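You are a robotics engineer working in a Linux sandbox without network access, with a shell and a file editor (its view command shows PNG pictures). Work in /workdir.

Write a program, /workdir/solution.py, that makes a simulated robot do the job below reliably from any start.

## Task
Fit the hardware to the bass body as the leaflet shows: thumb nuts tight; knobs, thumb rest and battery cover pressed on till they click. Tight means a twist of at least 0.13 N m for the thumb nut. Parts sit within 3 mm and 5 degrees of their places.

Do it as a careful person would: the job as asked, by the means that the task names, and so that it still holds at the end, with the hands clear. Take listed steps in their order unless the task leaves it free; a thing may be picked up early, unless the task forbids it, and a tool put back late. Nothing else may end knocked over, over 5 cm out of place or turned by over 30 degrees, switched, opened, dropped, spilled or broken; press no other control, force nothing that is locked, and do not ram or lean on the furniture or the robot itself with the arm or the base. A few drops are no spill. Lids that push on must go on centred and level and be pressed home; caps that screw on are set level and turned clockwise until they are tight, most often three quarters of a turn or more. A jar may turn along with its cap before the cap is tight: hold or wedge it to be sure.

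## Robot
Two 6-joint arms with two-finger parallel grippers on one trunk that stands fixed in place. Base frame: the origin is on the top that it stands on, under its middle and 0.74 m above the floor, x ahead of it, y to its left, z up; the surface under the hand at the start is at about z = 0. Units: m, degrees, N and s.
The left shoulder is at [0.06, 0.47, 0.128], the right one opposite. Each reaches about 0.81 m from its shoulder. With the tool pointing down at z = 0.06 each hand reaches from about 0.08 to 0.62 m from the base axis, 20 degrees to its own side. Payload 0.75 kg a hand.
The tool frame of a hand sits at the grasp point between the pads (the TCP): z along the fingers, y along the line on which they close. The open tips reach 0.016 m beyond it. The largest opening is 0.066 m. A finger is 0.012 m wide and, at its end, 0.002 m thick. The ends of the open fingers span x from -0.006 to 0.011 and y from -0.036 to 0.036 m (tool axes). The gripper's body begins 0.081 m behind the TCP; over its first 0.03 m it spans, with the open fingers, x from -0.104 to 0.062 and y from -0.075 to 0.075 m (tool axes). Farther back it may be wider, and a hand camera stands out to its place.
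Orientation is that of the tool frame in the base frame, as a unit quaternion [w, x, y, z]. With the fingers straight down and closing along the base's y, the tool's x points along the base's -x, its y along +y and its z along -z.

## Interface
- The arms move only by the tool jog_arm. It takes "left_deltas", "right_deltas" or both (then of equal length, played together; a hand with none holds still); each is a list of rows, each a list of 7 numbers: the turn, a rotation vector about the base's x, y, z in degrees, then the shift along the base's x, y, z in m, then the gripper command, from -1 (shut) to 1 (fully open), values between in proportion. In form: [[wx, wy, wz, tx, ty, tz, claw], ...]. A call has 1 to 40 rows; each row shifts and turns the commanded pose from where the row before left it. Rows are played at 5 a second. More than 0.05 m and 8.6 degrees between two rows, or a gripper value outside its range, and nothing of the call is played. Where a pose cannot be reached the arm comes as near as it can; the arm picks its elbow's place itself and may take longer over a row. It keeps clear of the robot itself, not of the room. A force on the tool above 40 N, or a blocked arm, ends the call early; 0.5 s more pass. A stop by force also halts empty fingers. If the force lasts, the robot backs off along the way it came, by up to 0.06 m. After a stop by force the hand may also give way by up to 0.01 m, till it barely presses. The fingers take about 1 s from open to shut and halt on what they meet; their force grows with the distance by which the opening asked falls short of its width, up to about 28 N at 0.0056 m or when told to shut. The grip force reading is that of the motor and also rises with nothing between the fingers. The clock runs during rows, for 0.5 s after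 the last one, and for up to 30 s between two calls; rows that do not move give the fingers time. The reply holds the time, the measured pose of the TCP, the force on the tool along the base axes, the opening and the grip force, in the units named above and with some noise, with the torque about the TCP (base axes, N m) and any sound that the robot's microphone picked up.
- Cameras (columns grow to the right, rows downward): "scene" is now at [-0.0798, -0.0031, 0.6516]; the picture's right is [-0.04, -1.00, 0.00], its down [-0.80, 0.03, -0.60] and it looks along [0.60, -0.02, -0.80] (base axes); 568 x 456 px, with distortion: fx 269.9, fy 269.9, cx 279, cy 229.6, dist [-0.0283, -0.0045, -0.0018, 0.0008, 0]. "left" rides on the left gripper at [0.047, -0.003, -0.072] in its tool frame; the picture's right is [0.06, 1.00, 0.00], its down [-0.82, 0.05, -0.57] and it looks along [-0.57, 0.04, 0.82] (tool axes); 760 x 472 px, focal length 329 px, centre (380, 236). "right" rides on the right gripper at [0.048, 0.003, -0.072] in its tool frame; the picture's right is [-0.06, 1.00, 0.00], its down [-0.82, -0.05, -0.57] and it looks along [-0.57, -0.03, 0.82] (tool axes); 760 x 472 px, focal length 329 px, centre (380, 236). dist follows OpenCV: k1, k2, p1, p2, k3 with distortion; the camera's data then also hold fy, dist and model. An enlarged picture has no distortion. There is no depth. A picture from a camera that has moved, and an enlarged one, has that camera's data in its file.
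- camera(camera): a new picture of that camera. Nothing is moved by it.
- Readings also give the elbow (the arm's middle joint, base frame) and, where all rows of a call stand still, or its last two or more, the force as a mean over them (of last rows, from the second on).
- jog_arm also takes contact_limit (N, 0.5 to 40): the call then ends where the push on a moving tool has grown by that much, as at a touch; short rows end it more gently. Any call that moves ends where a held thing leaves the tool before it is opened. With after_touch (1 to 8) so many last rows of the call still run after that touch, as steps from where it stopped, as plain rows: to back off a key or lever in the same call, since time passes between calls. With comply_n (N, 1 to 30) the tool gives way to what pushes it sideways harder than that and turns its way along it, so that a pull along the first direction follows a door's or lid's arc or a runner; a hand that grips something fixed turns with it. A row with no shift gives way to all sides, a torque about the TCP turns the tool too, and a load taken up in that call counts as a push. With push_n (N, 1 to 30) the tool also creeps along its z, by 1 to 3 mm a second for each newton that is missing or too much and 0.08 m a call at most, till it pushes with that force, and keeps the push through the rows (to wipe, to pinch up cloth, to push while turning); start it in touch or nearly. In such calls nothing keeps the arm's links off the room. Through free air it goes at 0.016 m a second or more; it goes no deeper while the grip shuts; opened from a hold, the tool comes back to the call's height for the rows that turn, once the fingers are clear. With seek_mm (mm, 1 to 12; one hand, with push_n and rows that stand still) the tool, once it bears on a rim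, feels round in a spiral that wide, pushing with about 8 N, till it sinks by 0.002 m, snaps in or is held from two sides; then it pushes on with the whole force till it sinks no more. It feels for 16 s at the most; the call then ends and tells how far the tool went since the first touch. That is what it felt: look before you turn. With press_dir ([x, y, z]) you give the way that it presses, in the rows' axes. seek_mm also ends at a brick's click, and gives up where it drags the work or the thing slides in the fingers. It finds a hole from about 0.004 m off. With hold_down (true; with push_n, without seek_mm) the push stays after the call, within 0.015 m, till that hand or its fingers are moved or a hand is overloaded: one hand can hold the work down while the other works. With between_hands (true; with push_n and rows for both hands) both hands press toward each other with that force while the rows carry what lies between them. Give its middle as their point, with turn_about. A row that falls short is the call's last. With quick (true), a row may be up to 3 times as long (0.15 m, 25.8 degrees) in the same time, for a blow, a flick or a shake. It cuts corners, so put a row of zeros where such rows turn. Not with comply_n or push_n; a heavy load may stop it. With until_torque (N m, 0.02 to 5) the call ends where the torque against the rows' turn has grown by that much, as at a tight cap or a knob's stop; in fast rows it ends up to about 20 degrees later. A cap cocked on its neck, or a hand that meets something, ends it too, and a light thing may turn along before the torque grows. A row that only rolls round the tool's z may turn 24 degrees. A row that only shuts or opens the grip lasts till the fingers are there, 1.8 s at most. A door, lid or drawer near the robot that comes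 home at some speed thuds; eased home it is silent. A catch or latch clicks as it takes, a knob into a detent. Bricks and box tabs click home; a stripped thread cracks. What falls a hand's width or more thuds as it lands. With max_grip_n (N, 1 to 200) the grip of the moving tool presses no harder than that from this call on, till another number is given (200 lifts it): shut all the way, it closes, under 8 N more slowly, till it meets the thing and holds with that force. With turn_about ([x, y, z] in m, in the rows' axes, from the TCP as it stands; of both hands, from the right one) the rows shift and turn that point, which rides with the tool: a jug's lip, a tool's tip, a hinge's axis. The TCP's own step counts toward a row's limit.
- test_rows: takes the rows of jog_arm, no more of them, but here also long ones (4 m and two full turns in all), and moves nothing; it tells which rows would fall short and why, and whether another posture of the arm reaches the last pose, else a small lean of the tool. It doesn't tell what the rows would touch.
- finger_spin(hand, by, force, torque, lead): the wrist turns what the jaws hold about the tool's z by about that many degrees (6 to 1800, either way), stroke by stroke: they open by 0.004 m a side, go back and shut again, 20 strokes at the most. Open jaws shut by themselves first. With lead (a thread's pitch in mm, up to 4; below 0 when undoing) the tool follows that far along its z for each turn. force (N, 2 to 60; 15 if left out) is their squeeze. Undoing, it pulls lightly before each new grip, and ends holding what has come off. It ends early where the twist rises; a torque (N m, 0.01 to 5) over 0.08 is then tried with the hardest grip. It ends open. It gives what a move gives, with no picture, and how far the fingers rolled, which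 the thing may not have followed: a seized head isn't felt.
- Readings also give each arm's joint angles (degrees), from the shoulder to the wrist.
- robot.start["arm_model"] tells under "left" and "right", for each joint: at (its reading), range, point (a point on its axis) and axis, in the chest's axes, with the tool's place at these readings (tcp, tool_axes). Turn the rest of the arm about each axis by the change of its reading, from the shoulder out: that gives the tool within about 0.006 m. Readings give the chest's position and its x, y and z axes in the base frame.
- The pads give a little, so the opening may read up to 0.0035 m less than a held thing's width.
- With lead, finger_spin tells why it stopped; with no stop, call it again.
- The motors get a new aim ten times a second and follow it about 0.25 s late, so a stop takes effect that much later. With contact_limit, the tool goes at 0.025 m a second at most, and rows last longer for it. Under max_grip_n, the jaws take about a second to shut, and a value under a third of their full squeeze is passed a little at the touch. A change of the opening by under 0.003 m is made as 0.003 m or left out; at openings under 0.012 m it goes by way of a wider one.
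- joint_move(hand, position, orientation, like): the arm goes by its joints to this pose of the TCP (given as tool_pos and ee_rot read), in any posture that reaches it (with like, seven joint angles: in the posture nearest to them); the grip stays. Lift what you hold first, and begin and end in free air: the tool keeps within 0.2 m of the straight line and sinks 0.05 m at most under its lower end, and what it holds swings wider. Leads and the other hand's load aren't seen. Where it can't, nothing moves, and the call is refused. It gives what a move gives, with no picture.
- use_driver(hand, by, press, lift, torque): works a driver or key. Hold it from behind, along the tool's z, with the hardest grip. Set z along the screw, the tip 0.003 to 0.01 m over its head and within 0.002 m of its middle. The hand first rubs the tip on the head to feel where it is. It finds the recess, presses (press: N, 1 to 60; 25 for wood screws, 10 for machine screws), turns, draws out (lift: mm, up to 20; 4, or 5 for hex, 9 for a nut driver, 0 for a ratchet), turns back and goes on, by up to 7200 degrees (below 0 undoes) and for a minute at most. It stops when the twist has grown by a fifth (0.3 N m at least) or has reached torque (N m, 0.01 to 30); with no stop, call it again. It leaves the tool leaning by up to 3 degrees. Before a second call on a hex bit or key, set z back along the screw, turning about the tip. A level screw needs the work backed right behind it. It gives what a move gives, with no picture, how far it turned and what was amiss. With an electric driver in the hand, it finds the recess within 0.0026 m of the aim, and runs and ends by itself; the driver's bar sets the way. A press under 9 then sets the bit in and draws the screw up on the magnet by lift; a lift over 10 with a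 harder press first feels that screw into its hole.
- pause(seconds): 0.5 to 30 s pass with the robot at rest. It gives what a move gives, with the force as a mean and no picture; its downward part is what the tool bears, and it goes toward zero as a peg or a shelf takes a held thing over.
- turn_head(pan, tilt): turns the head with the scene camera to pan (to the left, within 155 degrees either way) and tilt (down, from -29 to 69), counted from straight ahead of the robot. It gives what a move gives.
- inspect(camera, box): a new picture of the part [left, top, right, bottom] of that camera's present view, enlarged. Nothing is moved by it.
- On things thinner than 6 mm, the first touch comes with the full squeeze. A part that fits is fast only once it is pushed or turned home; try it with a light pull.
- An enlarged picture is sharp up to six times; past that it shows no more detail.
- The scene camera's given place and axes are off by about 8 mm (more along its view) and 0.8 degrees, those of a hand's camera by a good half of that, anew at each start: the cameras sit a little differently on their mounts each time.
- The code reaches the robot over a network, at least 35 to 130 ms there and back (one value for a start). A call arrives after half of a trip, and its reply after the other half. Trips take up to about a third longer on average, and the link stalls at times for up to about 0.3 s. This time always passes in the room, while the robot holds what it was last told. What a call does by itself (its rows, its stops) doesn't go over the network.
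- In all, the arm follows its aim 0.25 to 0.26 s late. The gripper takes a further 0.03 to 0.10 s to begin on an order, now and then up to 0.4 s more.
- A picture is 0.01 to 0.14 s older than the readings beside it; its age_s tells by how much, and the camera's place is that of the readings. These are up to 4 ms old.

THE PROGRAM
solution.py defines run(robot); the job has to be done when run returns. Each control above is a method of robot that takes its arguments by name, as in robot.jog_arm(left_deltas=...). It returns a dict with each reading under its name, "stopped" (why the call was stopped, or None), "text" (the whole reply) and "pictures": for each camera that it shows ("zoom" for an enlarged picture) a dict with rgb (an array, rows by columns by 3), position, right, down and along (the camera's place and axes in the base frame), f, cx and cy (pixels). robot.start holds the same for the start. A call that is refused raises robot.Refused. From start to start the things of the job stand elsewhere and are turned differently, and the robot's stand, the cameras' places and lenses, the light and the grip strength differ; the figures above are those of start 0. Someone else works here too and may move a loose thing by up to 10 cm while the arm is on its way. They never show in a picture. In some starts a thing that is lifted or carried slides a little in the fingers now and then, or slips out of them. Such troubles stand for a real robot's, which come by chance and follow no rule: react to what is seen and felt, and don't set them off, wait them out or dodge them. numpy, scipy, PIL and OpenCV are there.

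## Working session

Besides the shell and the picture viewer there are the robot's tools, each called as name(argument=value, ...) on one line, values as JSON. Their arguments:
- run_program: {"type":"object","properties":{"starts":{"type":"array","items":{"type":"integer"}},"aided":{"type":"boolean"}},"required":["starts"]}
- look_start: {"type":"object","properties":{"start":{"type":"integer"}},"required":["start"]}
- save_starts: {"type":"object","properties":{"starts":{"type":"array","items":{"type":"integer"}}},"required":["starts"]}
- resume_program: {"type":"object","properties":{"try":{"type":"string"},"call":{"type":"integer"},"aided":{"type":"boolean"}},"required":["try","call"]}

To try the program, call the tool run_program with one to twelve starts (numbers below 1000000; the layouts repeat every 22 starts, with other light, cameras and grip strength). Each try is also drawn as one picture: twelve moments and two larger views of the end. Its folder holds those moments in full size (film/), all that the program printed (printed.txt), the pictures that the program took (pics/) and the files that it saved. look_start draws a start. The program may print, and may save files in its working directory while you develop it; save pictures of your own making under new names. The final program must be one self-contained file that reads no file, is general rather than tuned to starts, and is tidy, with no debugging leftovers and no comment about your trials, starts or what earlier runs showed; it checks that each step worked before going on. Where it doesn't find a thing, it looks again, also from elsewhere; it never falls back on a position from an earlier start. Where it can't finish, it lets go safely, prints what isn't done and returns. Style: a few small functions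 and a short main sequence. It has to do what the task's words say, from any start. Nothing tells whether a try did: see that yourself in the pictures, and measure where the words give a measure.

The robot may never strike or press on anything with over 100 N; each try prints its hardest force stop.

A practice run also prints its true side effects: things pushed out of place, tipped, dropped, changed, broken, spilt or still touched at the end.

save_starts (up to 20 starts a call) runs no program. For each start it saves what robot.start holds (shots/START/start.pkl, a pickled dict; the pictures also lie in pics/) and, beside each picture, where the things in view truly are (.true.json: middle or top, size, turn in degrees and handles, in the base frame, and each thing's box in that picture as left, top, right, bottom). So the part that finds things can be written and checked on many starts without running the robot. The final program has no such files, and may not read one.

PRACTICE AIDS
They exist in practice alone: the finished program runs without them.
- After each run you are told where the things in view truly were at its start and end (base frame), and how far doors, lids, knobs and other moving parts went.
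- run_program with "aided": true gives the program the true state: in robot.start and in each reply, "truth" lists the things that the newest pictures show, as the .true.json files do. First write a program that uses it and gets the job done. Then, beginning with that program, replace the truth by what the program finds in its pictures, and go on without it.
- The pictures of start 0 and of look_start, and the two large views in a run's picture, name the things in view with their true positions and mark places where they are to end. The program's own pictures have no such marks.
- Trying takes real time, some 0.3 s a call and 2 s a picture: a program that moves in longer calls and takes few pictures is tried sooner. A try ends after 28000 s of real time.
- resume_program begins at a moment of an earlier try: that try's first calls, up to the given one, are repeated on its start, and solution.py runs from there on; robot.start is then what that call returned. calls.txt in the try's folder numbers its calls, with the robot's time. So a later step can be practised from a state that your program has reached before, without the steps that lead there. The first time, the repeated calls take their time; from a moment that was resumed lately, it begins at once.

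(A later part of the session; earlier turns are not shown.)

```bash
cd /workdir; cat src/j_handle.py src/k_fitting.py
```

```text
# ---------------------------------------------------------------- handling parts

SHOULDER_BULGE = 120  # a part nearer to a shoulder's axis than this is drawn out as it is lifted


def close_view(arm, kind, pose, picture=None, most=3.5):
    """A view from the hand's camera, enlarged so that the part fills about half of it."""
    plain = View(arm.robot.start["pictures"][arm.hand], arm.tool @ arm.eye)
    pixels = plain.project(carry(pose, kind.points))
    zoom = min((0.55 * np.array(plain.rgb.shape[1::-1]) / np.ptp(pixels, axis=0)).min(), most)
    if zoom > 1.3:
        return arm.look(carry(pose, kind.middle), zoom)
    return arm.look() if picture is None else arm.view(picture)


def sight_loose(bench, arm, part, pose):
    """Looks for a loose part near a pose, from close by, and notes where it lies."""
    kind = part.kind
    view = close_view(arm, kind, pose, most=2)
    bench.hide_parts(view, bench.body, but=part)
    yaws = np.arange(-9, 9.1, 150 / kind.size.max()) * DEG if kind.ways or abs(pose[2, 2]) < 0.9 else [0]
    poses = [moved(pose, np.r_[0, 0, yaw, 0, 0, z]) for yaw in yaws for z in (0, -5, 5)]
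    starts = search(view, kind.shape, poses, 12 + kind.size.max() / 4, 1 if kind.size.max() < WIDEST_GRASP else 1.5, 6)
    fits = [refine(view, kind.shape, start, spread((0.6, 0.6, 3), 4), 2) for start in starts]
    best = max(fits, key=lambda fit: fit.quality).pose
    fits += [refine(view, kind.shape, view.slid(best, rise), spread((0.6, 0.6, 3), (4, 4, 1)), 2) for rise in (-6, -3, 3, 6)]
    fit = max(fits, key=lambda fit: fit.quality)
    if part.fallen:
        fit, first = right_way_round(view, kind, fit), fit
        pose = pose if fit is first else fit.pose
    snap("part", view, [(kind.shape, fit.pose)])
    note("  sight", kind.name, fit.support, fit.strength, fit.seen, gap(fit.pose, pose))
    if fit.support < 0.55 or (fit.seen < 0.4 and fit.length < 150):
        bench.lose(part, pose[:3, 3])
        raise Trouble(f"the {kind.name} is not where it was")
    part.pose = moved(pose, gap(fit.pose, pose) * [0, 0, 1, 1, 1, 1])


def sight_held(arm, picture=None, height=100.0):
    """Measures how the held part lies in the fingers, where it may have slid; height is that above its place."""
    kind, pose, axes = arm.held.kind, arm.tool @ arm.grip, arm.tool[:3, :3]
    shape, view = kind.showing(height), close_view(arm, kind, pose, picture)
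    fit = refine(view, shape, pose, spread(1, (1.5, 0.5, 1)), 1.5, axes)
    pivot = arm.tool @ pose_of(None, TIPS)
    slides = [pivot @ twist(np.r_[0, tilt * DEG, 0, x, 0, z]) @ inverse(pivot) @ pose
              for tilt in (0, -6, 6) for x in (0, -3, 3) for z in (0, -3, 3, 6)]
    slid = max((refine(view, shape, pose, spread((1.5, 6, 1.5), (4, 0.5, 4)), 1.5, axes, start) for start in slides),
               key=lambda fit: fit.support)
    note("  held", fit.support, slid.support, fit.seen, gap(inverse(arm.tool) @ fit.pose, arm.grip), gap(inverse(arm.tool) @ slid.pose, arm.grip))
    fit = slid if slid.support > fit.support + 0.05 else fit
    if fit.support < 0.65:
        skews = [pivot @ twist(np.r_[skew * DEG, 0, 0, 0, 0, 0]) @ inverse(pivot) @ pose for skew in (-20, -10, 10, 20)]
        fit = max([fit] + [refine(view, shape, start, spread((5, 4, 1.5), 2), 2.5, axes) for start in skews],
                  key=lambda other: other.support + 0.1 * (other is fit))
    snap("held", view, [(shape, fit.pose)])
    if fit.support < 0.4:
        raise Trouble(f"the {kind.name} does not lie in the fingers as it should")
    arm.grip = inverse(arm.tool) @ fit.pose


def close_on(arm, tool):
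    """Lowers the open fingers to a pose and shuts them with the full grip."""
    for blocked in (8, 4, 0):
        arm.glide(tool, 4)
        miss = gap(tool, arm.tool)
        note("  down", miss)
        if -1.4 < miss[5] < 2.5 or miss[5] < -blocked:
            break
    if max(norm(miss[3:5]), abs(miss[5])) > 3.5:
        raise Trouble("the hand does not get there")
    arm.set_opening(0, max_grip_n=200)


def take(bench, part, leg):
    """Looks at the part from close by, grips it and lifts it a little."""
    arm, grasp, kind = leg.arm, leg.grasp, part.kind
    tool = leg.start @ grasp.tool
    over_top = (carry(leg.start, kind.points)[:, 2].max() - carry(tool, TIPS)[2]) / np.cos(lean_of(tool))
    bench.travel(arm, backed_off(tool, over_top + 25))
    if arm.claw < grasp.opening - 5:
        arm.set_opening(grasp.opening)
    sight_loose(bench, arm, part, leg.start)
    tool = part.pose @ grasp.tool
    if np.any(np.abs(gap(part.pose, leg.start)) > spread(20, 8)):
        raise Trouble(f"the {kind.name} lies otherwise than was thought")
    arm.claw = grasp.opening
    arm.settle(backed_off(tool, min(over_top, 12) + 4), 1.0)
    close_on(arm, tool)
    note("  grip", arm.opening, grasp.width, arm.reply[arm.hand + "_gripper_force"], gap(tool, arm.tool))
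    if not -5 < arm.opening - grasp.width < 2 + 3 * (leg.purpose == "fetch"):
        bench.lose(part, part.pose[:3, 3])
        arm.set_opening(grasp.opening)
        raise Trouble(f"the fingers missed the {kind.name}")
    arm.held, arm.grip = part, inverse(arm.tool) @ part.pose
    arm.grip[1, 3] += carry(inverse(grasp.tool), kind.middle)[1] - carry(arm.grip, kind.middle)[1]
    nearest = min(carry(part.pose, kind.points)[:, :2] - arm.shoulder[:2], key=norm)
    outward = np.r_[0, 0, 0, nearest * max(SHOULDER_BULGE / norm(nearest) - 1, 0), 0]
    part.pose = moved(part.pose, outward)
    arm.glide(raised(moved(arm.tool, outward), 12), 3)


def let_go(arm, opening):
    arm.set_opening(opening)
    arm.held = None
    arm.glide(within_reach(arm, backed_off(arm.tool, 25)))


def set_down(bench, arm, goal, opening):
    """Sets the held part down in a pose on a free spot."""
    part = arm.held
    bench.travel(arm, raised(goal, 20) @ inverse(arm.grip))
    sight_held(arm)
    arm.settle(raised(goal, 5) @ inverse(arm.grip), 1.5)
    arm.push(3, 6)
    note("  laid", gap(arm.tool @ arm.grip, goal))
    part.pose = moved(goal, gap(arm.tool @ arm.grip, goal) * [0, 0, 1, 1, 1, 0])
    let_go(arm, opening)


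# ---------------------------------------------------------------- fitting parts

NUDGES = [(0, 0), (0, 0), (0.6, 0), (-0.6, 0), (0, 0.6), (0, -0.6), (1.1, 0), (-1.1, 0)]
NUT_STROKE, NUT_OPENING = 160 * DEG, 29.0
SNUG_TORQUE, TIGHT_TORQUE = 0.1, 0.19
OVERRUN = -2.0  # a nut that has been turned so far past its seat is looked at again


def plate_under(bench, kind):
    return next((part for part in bench.parts if part.kind.name == kind.plate), None)


def seat_of(bench, kind, place):
    """The part's place in the body's frame, allowing for the way in which its plate lies."""
    plate = plate_under(bench, kind)
    return place if plate is None else plate.place @ inverse(plate.kind.places[0]) @ place


def sight_seat(bench, arm, kind, place):
    """The pose of a place as this arm has it just here, and the picture that shows it."""
    body, picture = bench.locate_body(arm)
    plate = plate_under(bench, kind)
    if plate is not None:
        view = arm.view(picture)
        bench.hide_parts(view, body, but=plate)
        fit = refine(view, plate.kind.shape, body @ plate.place, spread((0.05, 0.05, 0.2), (0.5, 0.5, 0.1)), 1)
        snap("plate", view, [(plate.kind.shape, fit.pose)])
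        note("  plate", fit.support, fit.length, gap(inverse(body) @ fit.pose, plate.place), gap(plate.place, plate.kind.places[0]))
        if fit.support > 0.5:
            plate.place = moved(plate.place, gap(inverse(body) @ fit.pose, plate.place) * [0, 0, 1, 1, 1, 0])
    return body @ seat_of(bench, kind, place), picture


def standing_proud(kind, pose):
    """The height of the highest corner of a part's foot, its pose being given in the frame of its place."""
    return carry(pose, kind.points[kind.points[:, 2] < kind.shape.solids[0][:, 2].min() + 0.1] * [1, 1, 0])[:, 2].max()


def insert(bench, arm, place):
    """Lowers the held part into its place, trying a little to each side where it lands on the rim."""
    kind = arm.held.kind
    bench.travel(arm, raised(bench.body @ place, kind.travel + 22) @ inverse(arm.grip))
    seat, picture = sight_seat(bench, arm, kind, place)
    sight_held(arm, picture)
    entered = raised(bench.body @ place, kind.entered - 1) @ inverse(arm.grip)
    if bench.relief(arm.held).above(carry(entered, finger_points(arm.opening))) < 0:
        raise Trouble(f"the {kind.name} lies too deep in the fingers")
    for nudge in NUDGES:
        arm.settle(raised(seat, kind.travel + 3) @ inverse(arm.grip), 1.2)
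        seat, _ = sight_seat(bench, arm, kind, place)
        aim = moved(raised(seat, kind.travel + 2.5), np.r_[0, 0, 0, arm.tool[:2, :2] @ nudge, 0])
        miss = gap(aim @ inverse(arm.grip), arm.tool)
        if norm(miss[3:5]) > 0.4 or abs(miss[5]) > 2.5:
            arm.settle(aim @ inverse(arm.grip), 0.4, 8)
        note("  aimed", nudge, gap(aim @ inverse(arm.grip), arm.tool))
        arm.push(3, 5)
        height = gap(arm.tool @ arm.grip, seat)[5]
        note("  pushed", gap(arm.tool @ arm.grip, seat), arm.reply[arm.hand + "_contact_force"])
        if height < kind.travel - 2.5 and kind.fixing == "lay":
            arm.push(6, 2 + int(height / 2))
        seat, picture = sight_seat(bench, arm, kind, place)
        sight_held(arm, picture, gap(arm.tool @ arm.grip, seat)[5])
        height = standing_proud(kind, inverse(seat) @ arm.tool @ arm.grip)
        note("  IN" if height < kind.entered else "  OUT", height, gap(arm.tool @ arm.grip, seat))
        if height < kind.entered:
            return seat
        arm.glide(raised(arm.tool, kind.travel + 6 - gap(arm.tool @ arm.grip, seat)[5]), 4)
        sight_held(arm)
    raise Trouble(f"the {kind.name} does not go in")


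def fit_at_place(bench, part, place):
    """Looks at a place for a part; returns the best fit, and the poses of the place and the body as they are seen."""
    kind, arm = part.kind, bench.working
    body, picture = bench.sight_body(arm) if arm else (None, None)
    if body is None or norm(gap(body @ place, arm.tool)[3:]) > 110:
        arm = look_over(bench, carry(bench.body @ place, kind.middle), 150)
        body, picture = bench.locate_body(arm)
    seat = body @ seat_of(bench, kind, place)
    view = close_view(arm, kind, seat, picture)
    bench.hide_parts(view, body, but=part)
    fit = max((refine(view, kind.showing(height), raised(seat, height), spread((2, 2, 1), (0.6, 0.6, 2)), 1.5)
               for height in np.arange(0, kind.travel + 2, 2)), key=lambda fit: fit.quality)
    snap("fitted", view, [(kind.showing(0), fit.pose)])
    note("  fitted", kind.name, fit.support, fit.seen, gap(fit.pose, seat))
    return fit, seat, body


def sight_fitted(bench, part, place):
    """Checks that a part lies at its place; returns how far it stands proud."""
    fit, seat, body = fit_at_place(bench, part, place)
    if fit.support < 0.5 or norm(gap(fit.pose, seat)[3:5]) > 2.5:
        bench.lose(part, seat[:3, 3])
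        raise Trouble(f"the {part.kind.name} is not at its place")
    shift = gap(inverse(body) @ fit.pose, inverse(body) @ seat)
    part.place = moved(seat_of(bench, part.kind, place), shift * [0, 0, 1, 1, 1, 0])
    return shift[5]


def handiest(bench, tools, costs, load, without=None):
    """The arm, and the one of the tool poses, that is easiest to work with and clear of everything."""
    relief, rated = bench.relief(without), []
    for arm in bench.arms:
        own, joints = strain(arm, tools, 12)
        own += costs + relief.cramp(arm, tools) + 0.7 * (arm is not bench.working) + np.abs(joints[:, 5] - arm.joints[5]) / 10
        own[relief.clearance(arm, joints, load) < 0.7] = np.inf
        rated.append((own.min(), arm, tools[own.argmin()]))
    cost, arm, tool = min(rated, key=lambda entry: entry[0])
    if not np.isfinite(cost):
        raise Trouble("no hand gets there")
    return arm, tool


def press(bench, part, place, force):
    """Presses a part down with shut fingertips; returns whether it clicked and how far it then stood proud."""
    kind = part.kind
    tools = np.array([tool_at(carry(bench.body @ part.place, kind.pad) + 3 * UP, yaw * DEG, lean * DEG)
                      for yaw in range(0, 360, 15) for lean in (0, 6, -6, 12, -12, 20, -20, 30, -30, 40, -40)])
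    costs = lean_of(tools) / DEG / 10 + bench.relief().lack_of_grain(tools)
    arm, tool = handiest(bench, tools, costs, finger_points(6), part)
    in_place = inverse(bench.body @ seat_of(bench, kind, place)) @ raised(tool, -3)
    bench.travel(arm, raised(tool, max(kind.travel, 15) + 10))
    seat, _ = sight_seat(bench, arm, kind, place)
    arm.claw, clicks = 0, arm.clicks
    arm.settle(raised(seat @ in_place, kind.travel + 3), 1.0)
    arm.push(4, 4 + int(kind.travel / 2))
    note("  touch", gap(arm.tool, seat @ in_place))
    arm.push(force, 8)
    note("  pressed", arm.clicks - clicks, gap(arm.tool, seat @ in_place), arm.reply[arm.hand + "_contact_force"])
    seat, _ = sight_seat(bench, arm, kind, place)
    height = gap(arm.tool, seat @ in_place)[5]
    note("  tips", gap(arm.tool, seat @ in_place))
    arm.glide(within_reach(arm, raised(arm.tool, 12 + max(-carry(place, kind.pad)[2], 0))), 5)
    arm.claw = FULL_OPENING
    arm.glide(within_reach(arm, raised(arm.tool, 15)))
    return arm.clicks > clicks, height


def free_roll(bench, arm, part):
    """The range through which the last joint can turn from where it is, with the hand clear of everything."""
    rolls = np.linspace(-NUT_STROKE, NUT_STROKE, 33)
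    joints = np.c_[np.tile(arm.joints[:5], (len(rolls), 1)), rolls + arm.offsets[5]]
    blocked = rolls[bench.relief(part).clear_by(carry(forward(arm.shoulder, joints)[0], HAND_POINTS)) < 6]
    return (max(blocked[blocked < arm.read[5]] + 10 * DEG, default=-NUT_STROKE),
            min(blocked[blocked > arm.read[5]] - 10 * DEG, default=NUT_STROKE))


def nut_grip(seat, foot, axis):
    """Where a tool that points along an axis belongs, to turn a nut whose foot is so high above its seat."""
    tips = max(foot + 5.5, 9 + 10 * norm(axis[:2]))
    return carry(seat, (0, 0, tips + 4)) - (TIPS[2] - 4) * axis


def grips_nut(arm):
    return 17 < arm.opening < 22.5


def regrip(bench, arm, part, place, roll, axis):
    """Turns the open fingers back round the nut and shuts them again; returns False if the hand has strayed."""
    body, _ = bench.sight_body(arm)
    seat = (bench.body if body is None else body) @ place
    goal = nut_grip(seat, part.foot, axis)

    def would_scrape():
        swept = bench.body @ place @ inverse(seat) @ arm.tool @ part.kind.turns
        return bench.relief(part).above(carry(swept, finger_points(NUT_OPENING))).min() < 0.5

    note("  after", goal - arm.tool[:3, 3])
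    if would_scrape():
        arm.set_opening(NUT_OPENING)
        arm.glide(pose_of(arm.tool[:3, :3], goal + UP), 4)
        arm.relax()
        note("  lifted", goal - arm.tool[:3, 3])
        if would_scrape() or norm(goal[:2] - arm.tool[:2, 3]) > 3.5:
            return False
    arm.claw = NUT_OPENING
    arm.roll(roll, wait=3)
    miss = goal - arm.tool[:3, 3]
    note("  regrip", np.r_[0, 0, 0, miss])
    if norm(miss[:2]) > 3.5 or not -3.5 < miss[2] < 6:
        return False
    arm.claw = 0
    arm.play([np.r_[0.5 * np.cross(arm.tool[:3, 2], axis), 0.6 * miss]] + [np.zeros(6)] * 4)
    return grips_nut(arm)


def stroke(arm, part, last, **options):
    """Turns the gripped nut on till the last joint is at an angle; returns whether it has come to bear."""
    roll = arm.read[5]
    free = part.foot > 0.6 + (last - roll) / (2 * np.pi) * NUT_PITCH
    snug = arm.roll(last, (23.5 if free else 8.1) * DEG, until_torque=SNUG_TORQUE, max_grip_n=18 if free else 200,
                    **options)
    part.foot -= (arm.read[5] - roll) / (2 * np.pi) * NUT_PITCH
    note("  stroke", part.foot, arm.opening, arm.reply[arm.hand + "_ft_torque"], arm.read[5] / DEG, snug, arm.tool)
    return snug


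def run_down(bench, arm, part, place):
    """Turns the gripped nut down its stud stroke by stroke; returns whether it has come to bear."""
    (first, last), axis = free_roll(bench, arm, part), arm.tool[:3, 2]
    note("  roll", first / DEG, last / DEG, lean_of(arm.tool) / DEG)
    arm.relax()
    for _ in range(12):
        if stroke(arm, part, last):
            return True
        if part.foot < OVERRUN or not regrip(bench, arm, part, place, first, axis):
            break
    return False


def grip_nut(bench, part, place):
    """Comes down on a nut that stands on its stud and grips it, with room left to turn it."""
    sides = [carry(upright(yaw=yaw * DEG), (1, 0, 0)) for yaw in range(0, 360, 30)]
    leans = [np.zeros(3)] + [lean * DEG * side for lean in (2.5, 5, 8, 11) for side in sides]
    tools = np.array([pose_of(turn(lean)) @ upright(yaw=yaw * DEG) @ FINGERS_DOWN
                      for lean in leans for yaw in range(0, 360, 10)])
    tools[:, :3, 3] = [nut_grip(bench.body @ place, part.foot, axis) for axis in tools[:, :3, 2]]
    ahead = tools[:, None] @ np.array([upright(yaw=roll) for roll in (0.4, 0.8, 1.2)])
    relief = bench.relief(part)
    costs = 3.0 * (relief.clear_by(carry(ahead, HAND_POINTS)).min(1) < 6) + relief.lack_of_grain(tools)
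    arm, tool = handiest(bench, tools, costs + lean_of(tools) / (3 * DEG), finger_points(NUT_OPENING), part)
    tool = tool @ upright(yaw=min(90 * DEG - arm.solve(tool)[5], 0))
    bench.travel(arm, raised(tool, 25))
    tool[:3, 3] = nut_grip(sight_seat(bench, arm, part.kind, place)[0], part.foot, tool[:3, 2])
    arm.claw = NUT_OPENING + 3
    arm.settle(raised(tool, 9), 0.8)
    close_on(arm, tool)
    note("  grip", arm.opening, gap(tool, arm.tool))
    if not grips_nut(arm):
        raise Trouble("the fingers missed the thumb nut")
    return arm


def wind_up(arm):
    """Turns the gripped nut by small steps; returns whether it has borne the full twist at rest."""
    arm.relax()
    twists = [0]
    while len(twists) < 26 and max(twists) < TIGHT_TORQUE + 0.03 and grips_nut(arm):
        arm.play([np.r_[arm.aimed[:, 2] * (2.5 if twists[-1] < 0.13 else 1.5) * DEG, 0, 0, 0]] + [np.zeros(6)] * 3)
        twists.append(-arm.tool[:3, 2] @ arm.reply[arm.hand + "_ft_torque"])
    note("  tighten", max(twists) > TIGHT_TORQUE, len(twists), np.round(twists, 2).tolist(), arm.opening)
    return max(twists) > TIGHT_TORQUE


def screw_tight(bench, part, place):
    """Screws a nut that stands on its stud down till it takes the full twist."""
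    snug, tight = part.foot < 0.5, False
    for _ in range(16):
        foot = sight_fitted(bench, part, place)
        if tight and foot < 3:
            return
        if part.foot < OVERRUN and not snug and not -2 < foot < 4:
            part.pose, part.place, part.fallen = raised(part.pose, NUT_DROP), None, True
            raise Trouble("the thumb nut does not follow its thread")
        part.foot = np.clip(part.foot, foot - 2.5, foot + 2.5)
        arm = grip_nut(bench, part, place)
        tight = snug and wind_up(arm)
        snug = tight or run_down(bench, arm, part, place)
        let_go(arm, NUT_OPENING + 3)
    raise Trouble("the thumb nut does not get tight")


def press_home(bench, part, place):
    """Presses a part that lies at its place till it clicks, or is seen or felt to be home."""
    kind = part.kind
    height = sight_fitted(bench, part, place)
    if kind.fixing == "lay" and kind.sink < 5 and height < 1.5:
        return
    for force in (20, 30, 30) if kind.fixing == "click" else (6, 12):
        clicked, height = press(bench, part, place, force)
        sight_fitted(bench, part, place)
        if clicked or (kind.fixing == "lay" and height < 2):
            return
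    if height > 1:
        raise Trouble(f"the {kind.name} does not go home")


def put_in(bench, part, leg, place):
    """Brings the held part to its place and lets go of it there."""
    arm, kind = leg.arm, part.kind
    insert(bench, arm, min(place @ kind.turns, key=lambda turned: norm(gap(bench.body @ turned, leg.goal)[:3])))
    part.place, part.pose, arm.held = place, bench.body @ place, None
    if kind.fixing == "screw":
        part.foot = NUT_DROP
        stroke(arm, part, free_roll(bench, arm, part)[1], push_n=3, press_dir=[0, 0, -1])
    let_go(arm, leg.grasp.width + 8)
```

```bash
cd /workdir; cat src/l_search.py src/m_main.py; cat dev/harness.py
```

```text
# ---------------------------------------------------------------- looking again for what is lost

NEAR, FAR = 35, 70  # radii of search


def look_over(bench, point, distance):
    """Brings a hand's camera over a point, so far from it, and returns that arm."""
    tools = np.array([upright(yaw=yaw * DEG) @ twist(np.r_[0, lean * DEG, 0, 0, 0, 0]) @ FINGERS_DOWN
                      for yaw in range(0, 360, 15) for lean in (-40, -25, -12, 0, 12, 25)])
    eye = bench.arms[0].eye
    tools[:, :3, 3] = point - tools[:, :3, :3] @ carry(eye, (0, -0.3 * distance, distance))
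    slant = np.arccos(((tools @ eye)[:, 2, 3] - point[2]) / distance / np.hypot(1, 0.3) * 0.999)
    arm, tool = handiest(bench, tools, np.abs(slant / DEG - 20) / 15, finger_points(FULL_OPENING) + 20 * UP)
    bench.travel(arm, tool)
    if arm.claw < FULL_OPENING:
        arm.set_opening(FULL_OPENING)
    return arm


def uncluttered(bench, view):
    """The view with the edges of all known things hidden; the faces of the large ones stay in view."""
    for part in bench.parts:
        shape, large = part.kind.shape, part.kind.size.max() > WIDEST_GRASP
        view.hide(outline(view, shape, part.pose, 2)[0][:, None] if large else shape.solids, part.pose, 1)
    for rim, _ in POCKETS + [PREAMP_WELL, NECK_POCKET]:
        view.hide(np.stack([rim, np.roll(rim, 1, 0)], 1), bench.body, 1)
    view.hide(STUDS, bench.body, 1)
    view.hide([np.insert(side, 2, z, axis=1) for side in np.stack([BODY_RIM, np.roll(BODY_RIM, 1, 0)], 1)
               for z in (-3, -BODY_TOP)], bench.body, 3)
    view.hide([LEAFLET], bench.leaflet, 3)
    return view


def hovering(relief, kind, pose):
    """How far a part in this pose would be above what is under it."""
    points = carry(pose, lattice(*zip(kind.low, kind.high), pitch=6) if kind.ways else kind.points)
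    return (points[:, 2] - relief.under(points[:, None] + circle(14, 0)).min(1)).min()


def confirm(bench, relief, kind, rough):
    """The pose of a part that a fit from afar suggests, as seen from close by, or None."""
    middle = carry(rough, kind.middle)
    view = uncluttered(bench, close_view(look_over(bench, middle, 150), kind, rough, most=2))
    fit = find_close_up(view, kind, np.r_[middle[:2], carry(rough, kind.points)[:, 2].min()])
    height = hovering(relief, kind, fit.pose)
    snap("close", view, [(kind.shape, fit.pose)])
    note("  examine", kind.name, fit.support, fit.all_round, fit.seen, fit.pose, tilt_of(fit.pose) / DEG, height)
    clear = fit.support > (0.6 if kind.colour == "pale" else 0.68) and fit.all_round > 0.42 and fit.seen > 0.45
    return view.slid(fit.pose, -height) if clear and abs(height) < 10 and has_colour(view, kind, fit.pose) else None


def examine(bench, kind, point, radius):
    """The pose of a part that lies near a point, whichever way up, or None."""
    relief = bench.relief()
    around = relief.under(lattice(*[(middle - radius, middle + radius) for middle in point[:2]], pitch=20))
    levels = [z for z in (0, BODY_TOP) if (np.abs(around - z) < 20).any()] or [0]
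    view = uncluttered(bench, look_over(bench, np.r_[point[:2], levels[-1]], 160 + radius).look())
    fits = [fit for z in levels for fit in find_any_way_up(view, kind, np.r_[point[:2], z], radius, 2)
            if fit.support > 0.42 and fit.all_round > 0.25 and has_colour(view, kind, fit.pose)]
    fits.sort(key=lambda fit: -fit.evidence + max(abs(hovering(relief, kind, fit.pose)) - 15, 0))
    snap("examine", view, [(kind.shape, fit.pose) for fit in fits[:3]] or [(BODY, bench.body)], half=200, size=500)
    tried = []
    for fit in fits:
        middle = carry(fit.pose, kind.middle)
        if len(tried) < 2 and all(norm(middle - other) > 20 for other in tried):
            tried.append(middle)
            pose = confirm(bench, relief, kind, fit.pose)
            if pose is not None:
                return pose
    return None


def look_again(bench):
    """A new view of the whole table, by which the body's place is brought up to date."""
    bench.park()
    for arm in bench.arms:
        arm.jump(parking_pose(arm))
    view = bench.scene(WHOLE_TABLE, 3)
    body = bench.grain.search(View(view.picture, view.pose), bench.body, 110)
    note("  again", gap(body, bench.body))
    if norm(gap(body, bench.body) / spread(2, 4)) > 1:
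        bench.move_body(body)
    bench.body_in_doubt = False
    return view


def strays(bench, view, kind):
    """Points at which the scene camera sees something that is neither a known part nor the bare scene."""
    view, relief = View(view.picture, view.pose), bench.relief()
    bench.hide_surroundings(view)
    for part in bench.parts:
        view.hide([part.kind.points], part.pose, 4)
    points = []
    for pixel in thickest(changes(view, bench.bare), np.sqrt(kind.size[0] * kind.size[1]) / 3, 3):
        on_body = view.cast(pixel, BODY_TOP + 8)
        points.append(on_body if relief.under(on_body) > 15 else view.cast(pixel, 8))
    snap("strays", view, [(Shape([post(30, 0, 0.1)]), pose_of(None, point)) for point in points] or [(BODY, bench.body)], half=500, size=900)
    return points


def hints(bench, kind):
    """Points around which to look for a lost part, and within what radius; the likeliest first."""
    last = bench.body[:3, 3] if bench.last_seen is None else bench.last_seen
    if bench.last_seen is not None:
        yield last, NEAR
    view = look_again(bench)
    points = strays(bench, view, kind)
    bench.hide_fixtures(view)
    bench.hide_parts(view, bench.body)
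    maps = colour_maps(view)
    standing = [pose[:3, 3] for _, pose in find_kind(view, kind, 2, maps)]
    points.sort(key=lambda point: norm(point[:2] - last[:2]) > 150)
    yield from ((point, NEAR) for point in points[:2] + standing + points[2:])
    yield last, FAR
    yield from ((view.cast(pixel, 8), NEAR) for pixel in seeds(view, kind, maps, 3))
    right, left, far = bench.table
    grid = lattice((60, far - 50), (right + 50, left - 50), (0, 0), pitch=1.5 * FAR)
    yield from ((point, FAR) for point in sorted(grid, key=lambda point: norm(point[:2] - last[:2])))


def lies_home(bench, kind, place):
    """The part that is seen to lie at a place, or None."""
    part = Part(kind, bench.body @ place, place)
    fit, seat, _ = fit_at_place(bench, part, place)
    return part if fit.support > 0.72 and norm(gap(fit.pose, seat)[3:5]) < 2 else None


def locate(bench, kind, place):
    """Searches the table and the body for a part that is not on the bench's list, and adds it."""
    for point, radius in hints(bench, kind):
        part = None
        with suppress(Trouble):
            if norm(point[:2] - (bench.body @ place)[:2, 3]) < NEAR:
                part = lies_home(bench, kind, place)
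        with suppress(Trouble):
            pose = None if part else examine(bench, kind, point, radius)
            part = part if pose is None else Part(kind, pose, fallen=True)
        if part is not None:
            bench.parts.append(part)
            bench.last_seen = None
            return part
    return None


# ---------------------------------------------------------------- the job

ATTEMPTS = 24


def lies_at(part, seat):
    """Whether a part stands in or on its place."""
    kind = part.kind
    miss = min((gap(part.pose @ turned, seat) for turned in kind.turns), key=lambda miss: norm(miss[:3]))
    return (norm(miss[3:5]) < 2.5 and miss[5] < kind.entered and norm(miss[:2]) < 6 * DEG
            and (abs(miss[2]) < 4 * DEG or not kind.ways))


def next_part(bench, kind, place):
    """The loose part of a kind that is to go to a place next."""
    loose = [part for part in bench.parts if part.kind is kind and part.place is None]
    if loose and bench.last_seen is None:
        return min(loose, key=lambda part: norm(gap(part.pose, bench.body @ place)[3:]))
    part = locate(bench, kind, place)
    if part is not None and part.place is None and lies_at(part, bench.body @ seat_of(bench, kind, place)):
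        part.place = place
    return part


def holds(arm):
    return arm.held is not None and arm.opening > 2.5


def put_back(bench, arm):
    """Sets what the hand still holds back where it lay, or else down where the hand is, and lets go."""
    arm.call("pause", seconds=1)
    with suppress(Trouble):
        if holds(arm):
            arm.glide(within_reach(arm, raised(arm.tool, 20)), 4)
            set_down(bench, arm, arm.held.pose, arm.opening + 10)
    with suppress(Trouble):
        if holds(arm):
            arm.push(3, 25)
    if arm.held is not None:
        bench.lose(arm.held, carry(arm.tool, TIPS))
    let_go(arm, arm.opening + 10 * (arm.claw == 0))


def clear_away(bench):
    """Empties the working hand and parks it."""
    arm = bench.working
    if arm is not None:
        with suppress(Trouble):
            put_back(bench, arm)
        arm.held = None
        withdraw(bench, arm)


def recover(bench):
    """After a step that failed: notes where it did, clears the hand away and takes stock."""
    if bench.working is not None:
        bench.working.mishaps.append(bench.working.tool)
    clear_away(bench)
    if bench.body_in_doubt:
        with suppress(Trouble):
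            look_again(bench)


def withdraw(bench, arm):
    """Parks the hand and gives it a fresh command there; rises first where no way is clear."""
    for _ in range(3):
        with suppress(Trouble):
            bench.park()
            arm.jump(parking_pose(arm))
            return
        with suppress(Trouble):
            arm.glide(within_reach(arm, raised(arm.tool, 50)))


def advance(bench, part, place):
    """Carries a loose part one leg nearer to its place."""
    kind = part.kind
    leg = Planner(bench.relief(part), bench.arms, part).next_leg(bench.body @ seat_of(bench, kind, place))
    if leg is None:
        bench.lose(part, part.pose[:3, 3])
        raise Trouble(f"no hand can take the {kind.name}")
    note("LEG", kind.name, leg.arm.hand, leg.grasp.width, lean_of(leg.goal @ leg.grasp.tool) / DEG, leg.purpose, leg.start, leg.goal, leg.cost)
    take(bench, part, leg)
    if leg.purpose == "fit":
        put_in(bench, part, leg, place)
    else:
        set_down(bench, leg.arm, leg.goal, leg.grasp.opening)
    if leg.purpose in ("turn", "fetch"):
        bench.lose(part, carry(part.pose, kind.middle))


def fill(bench, kind, place):
    """Fits a part to one place, by as many legs and attempts as it takes; returns whether that is done."""
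    checkpoint(bench, sum(part.place is not None for part in bench.parts))
    part = None
    for arm in bench.arms:
        arm.mishaps = []
    for _ in range(ATTEMPTS):
        try:
            if part not in bench.parts:
                part = next_part(bench, kind, place)
            if part is None:
                return False
            if part.place is None:
                advance(bench, part, place)
            if part.place is not None:
                (screw_tight if kind.fixing == "screw" else press_home)(bench, part, place)
                return True
        except Trouble as trouble:
            print(f"Trying again with the {kind.name}: {trouble}")
            note("TROUBLE", kind.name, trouble)
            recover(bench)
    return False


def run(robot):
    bench = Bench(robot)
    steps = [(kind, place) for kind in KINDS for place in kind.places]
    try:
        view = survey(bench)
        calibrate(bench)
        list_parts(bench, view)
        while steps and fill(bench, *steps[0]):
            steps.pop(0)
    except (Trouble, OutOfTime) as trouble:
        print(f"Stopped: {trouble}")
    bench.deadline = np.inf
    clear_away(bench)
    print("Not fitted: " + ", ".join(kind.name for kind, _ in steps) if steps else "All parts are fitted.")
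import sys; sys.path.insert(0,'/workdir/dev')
from dv import *
import dv,traceback,copy
class Proxy:
    def __init__(s,robot): s.r=robot; s.start=robot.start; s.Refused=robot.Refused; s.n=0; s.t=0; s.log=[]; s.truth=robot.start.get('truth'); s.keep=True
    def __getattr__(s,n):
        if n.startswith('__'): raise AttributeError(n)
        f=getattr(s.r,n)
        def g(**k):
            s.n+=1
            if s.t>4300: raise RuntimeError('CAP')
            r=f(**k); s.t=r.get('time',s.t); s.last=r
            if r.get('truth'): s.truth=r['truth']
            q=dict(r); q['pictures']={c:{a:b for a,b in p.items() if a!='rgb'} for c,p in r.get('pictures',{}).items()}; s.log.append((n,k,q))
            extra={a:b for a,b in r.items() if a not in ('text','pictures','truth','time','stopped','chest position','chest axes','head pan, tilt') and not a.startswith(('left_','right_')) and 'joints allow' not in a and not a.startswith(('stopped in','hardest press'))}
            if n not in('inspect','camera') and (r.get('stopped') or extra): note('   >',n,(r.get('stopped') or '').split(';')[0],str(extra or '').replace('approached as far as the arm can','')[:170])
            return r
        return g
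    def __getstate__(s): return dict(start=s.start,n=s.n,t=s.t)
    def __setstate__(s,d): s.__dict__.update(d)
RB=None; LOG=None
def fmt(w):
    if isinstance(w,(float,np.floating)): return '%.2f'%w
    if isinstance(w,np.ndarray) and w.shape==(6,): return sh(w)
    if isinstance(w,np.ndarray) and w.shape==(4,4): return '(%.1f %.1f %.1f %.1f°)'%(*w[:3,3],yaw_of(w)/DEG)
    return str(w)
def note(*w): LOG.write(f'{RB.n} {RB.t:.0f}s '+' '.join(fmt(x) for x in w)+'\n'); LOG.flush()
def keep(name,view,*extra):
    pic={a:b for a,b in view.picture.items() if a!='rgb'}
    pickle.dump((cv2.imencode('.png',view.rgb)[1],pic,view.pose,cv2.imencode('.png',view.hidden)[1],extra),open(f'view_{RB.n:04d}_{name}.pkl','wb'))
def snap(name,view,items,**k):
    keep(name,view,[n for n,s in SHAPES.items() if s is items[0][0]],[i[1] for i in items])
    try: cv2.imwrite(f'snap_{RB.n:04d}_{name}.jpg',label(overlay(view,items,**k),f'{RB.n} {name}')[:,:,::-1],[1,93])
    except Exception as e: note('snapfail',e)
def checkpoint(bench,name):
    if not os.path.exists('ck_base.pkl'): pickle.dump((bench.grain,RB.start,bench.bare),open('ck_base.pkl','wb'))
    g,r,bare=bench.grain,bench.robot,bench.bare; bench.grain=bench.robot=bench.bare=None
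    for a in bench.arms: a.robot=None; a.reply={k:v for k,v in a.reply.items() if k!='pictures'}
    pickle.dump((bench,RB.n),open(f'ck_{name}.pkl','wb')); note('CK',name)
    bench.grain,bench.robot,bench.bare=g,r,bare
    for a in bench.arms: a.robot=r
def restore(path):
    b,RB.n=pickle.load(open(path,'rb')); b.grain,RB.start,b.bare=pickle.load(open(os.path.dirname(path)+'/ck_base.pkl','rb')); b.robot=RB
    K={k.name:k for k in KINDS}
    for a in b.arms: a.robot=RB; a.mishaps=[]
    for p in b.parts: p.kind=K[p.kind.name]
    return b
def truth(kind,pose,r=25):
    for t in RB.truth or []:
        if NAMES.get(t['name'],t['name'])==kind.name and norm(np.array(t['centre'][:2])*1000-pose[:2,3])<r: note('  TRUTH',np.array(t['centre'])*1000,t['yaw'],t['tilt'],np.array(t['foot_top_z'])*1000)
def resume(path,first=None,last=19):
    b=restore(path); steps=[(k,p) for k in KINDS for p in k.places]
    for i in range(int(path.split('_')[-1][:-4]) if first is None else first,last):
        if not fill(b,*steps[i]): print('FAILED at',i); break
    b.park(); return b
def spy():
    f=S.sight_fitted
    def g(bench,part,place):
        try: return f(bench,part,place)
        finally: truth(part.kind,bench.body@place,8)
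    S.sight_fitted=g
def main(robot,fn):
    global RB,LOG
    RB=Proxy(robot); LOG=open('log.txt','w'); S.note=note; S.snap=snap; S.checkpoint=checkpoint; S.print=lambda *a: None if a[0].startswith('Trying') else print(*a); spy(); t=time.time()
    try: fn(RB)
    except Exception: note(traceback.format_exc()); print(traceback.format_exc()[-700:])
    finally: pickle.dump(RB.log,open('log.pkl','wb')); print('calls',RB.n,'robot s',RB.t,'real',round(time.time()-t),'cpu',round(time.process_time()),'MB',__import__('resource').getrusage(0).ru_maxrss//1024)

def dropper(seed,p=0.6,kinds=None,lean=35):
    """practice only: lets go of a carried part on its way, to exercise the recovery"""
    rng=np.random.default_rng(seed); take=S.take; done={}
    def g(bench,part,leg):
        take(bench,part,leg); k=part.kind; key=(k.name,sum(q.place is not None for q in bench.parts))
        if key in done or (kinds and k.name not in kinds): return
        done[key]=1
        if rng.random()>p: return
        a=leg.arm; goal=raised(leg.goal,k.travel+22)@inverse(a.grip); t=moved(a.tool,gap(goal,a.tool)*rng.uniform(.15,.85))
        big=k.size.max()>60; t=t@twist(np.r_[rng.uniform(-1,1,2)*(5 if big else lean)*DEG,0,0,0,0]); rel=bench.relief(part); t[2,3]=30
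        load=np.vstack([finger_points(66),carry(a.grip,bulk_points(k))])
        for _ in range(40):
            if rel.clearance(a,a.solve(t),load)>16: break
            t=raised(t,4)
        if a.room_to_move(a.solve(t))<0 or t[2,3]>150: return
        bench.travel(a,t); a.set_opening(66); note('TROUBLE',k.name,'DROP'); a.opening=0; h=a.call
        raise Trouble('test')
    S.take=g; holds=S.holds; S.holds=lambda arm: holds(arm) and arm.claw==0

def trials(rb,seed,names,drops=2):
    """practice only: drops parts and has them recovered, without fitting them"""
    rng=np.random.default_rng(seed); K={k.name:k for k in KINDS}; b=S.Bench(rb); view=S.survey(b); S.calibrate(b); S.list_parts(b,view); st={}
    class Done(Exception): pass
    def put_in(bench,part,leg,place):
        a,k=leg.arm,part.kind; t=[t for t in RB.truth if NAMES.get(t['name'],t['name'])==k.name]
        a.look(); t=min((t for t in RB.truth if NAMES.get(t['name'],t['name'])==k.name),key=lambda t:norm(np.array(t['centre'])*1000-a.tool[:3,3]),default=None)
        if st['n']: note('TROUBLE',k.name,'BACK tilt',t and t['tilt'])
        if st['n']>=drops: S.set_down(bench,a,part.pose,leg.grasp.opening); raise Done
        st['n']+=1; goal=raised(leg.goal,k.travel+22)@inverse(a.grip); rel=bench.relief(part); load=np.vstack([finger_points(66),carry(a.grip,bulk_points(k))])
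        for _ in range(30):
            t=moved(a.tool,gap(goal,a.tool)*rng.uniform(.05,.8)); t=t@twist(np.r_[rng.uniform(-1,1,2)*(12 if k.size.max()>60 else 45)*DEG,0,0,0,0]); t[2,3]=30
            for _ in range(40):
                if rel.clearance(a,a.solve(t),load)>16: break
                t=raised(t,4)
            t=raised(t,rng.uniform(0,25))
            if a.room_to_move(a.solve(t))>0 and t[2,3]<150: break
        bench.travel(a,t); a.set_opening(66); note('TROUBLE',k.name,'DROP'); a.opening=0; a.call('pause',seconds=1); a.look()
        note('  TRUTHS',[(np.round(np.array(t['centre'])*1000).tolist(),t['tilt']) for t in RB.truth if NAMES.get(t['name'],t['name'])==k.name and norm(np.array(t['centre'][:2])*1000-a.tool[:2,3])<120])
        raise Trouble('')
    S.put_in=put_in; holds=S.holds; S.holds=lambda arm: holds(arm) and arm.claw==0
    try:
        for i,name in enumerate(names):
            st['n']=0; k=K[name]; S.checkpoint=lambda bench,_: checkpoint(bench,i); b.deadline=RB.t+420; b.last_seen=None
            try: S.fill(b,k,k.places[0]); note('TROUBLE',name,'GAVE UP')
            except Done: pass
            except S.OutOfTime: note('TROUBLE',name,'TIMEOUT'); b.deadline=1e9; S.clear_away(b)
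            if RB.t>1900: break
    finally: b.deadline=1e9; S.clear_away(b)
```

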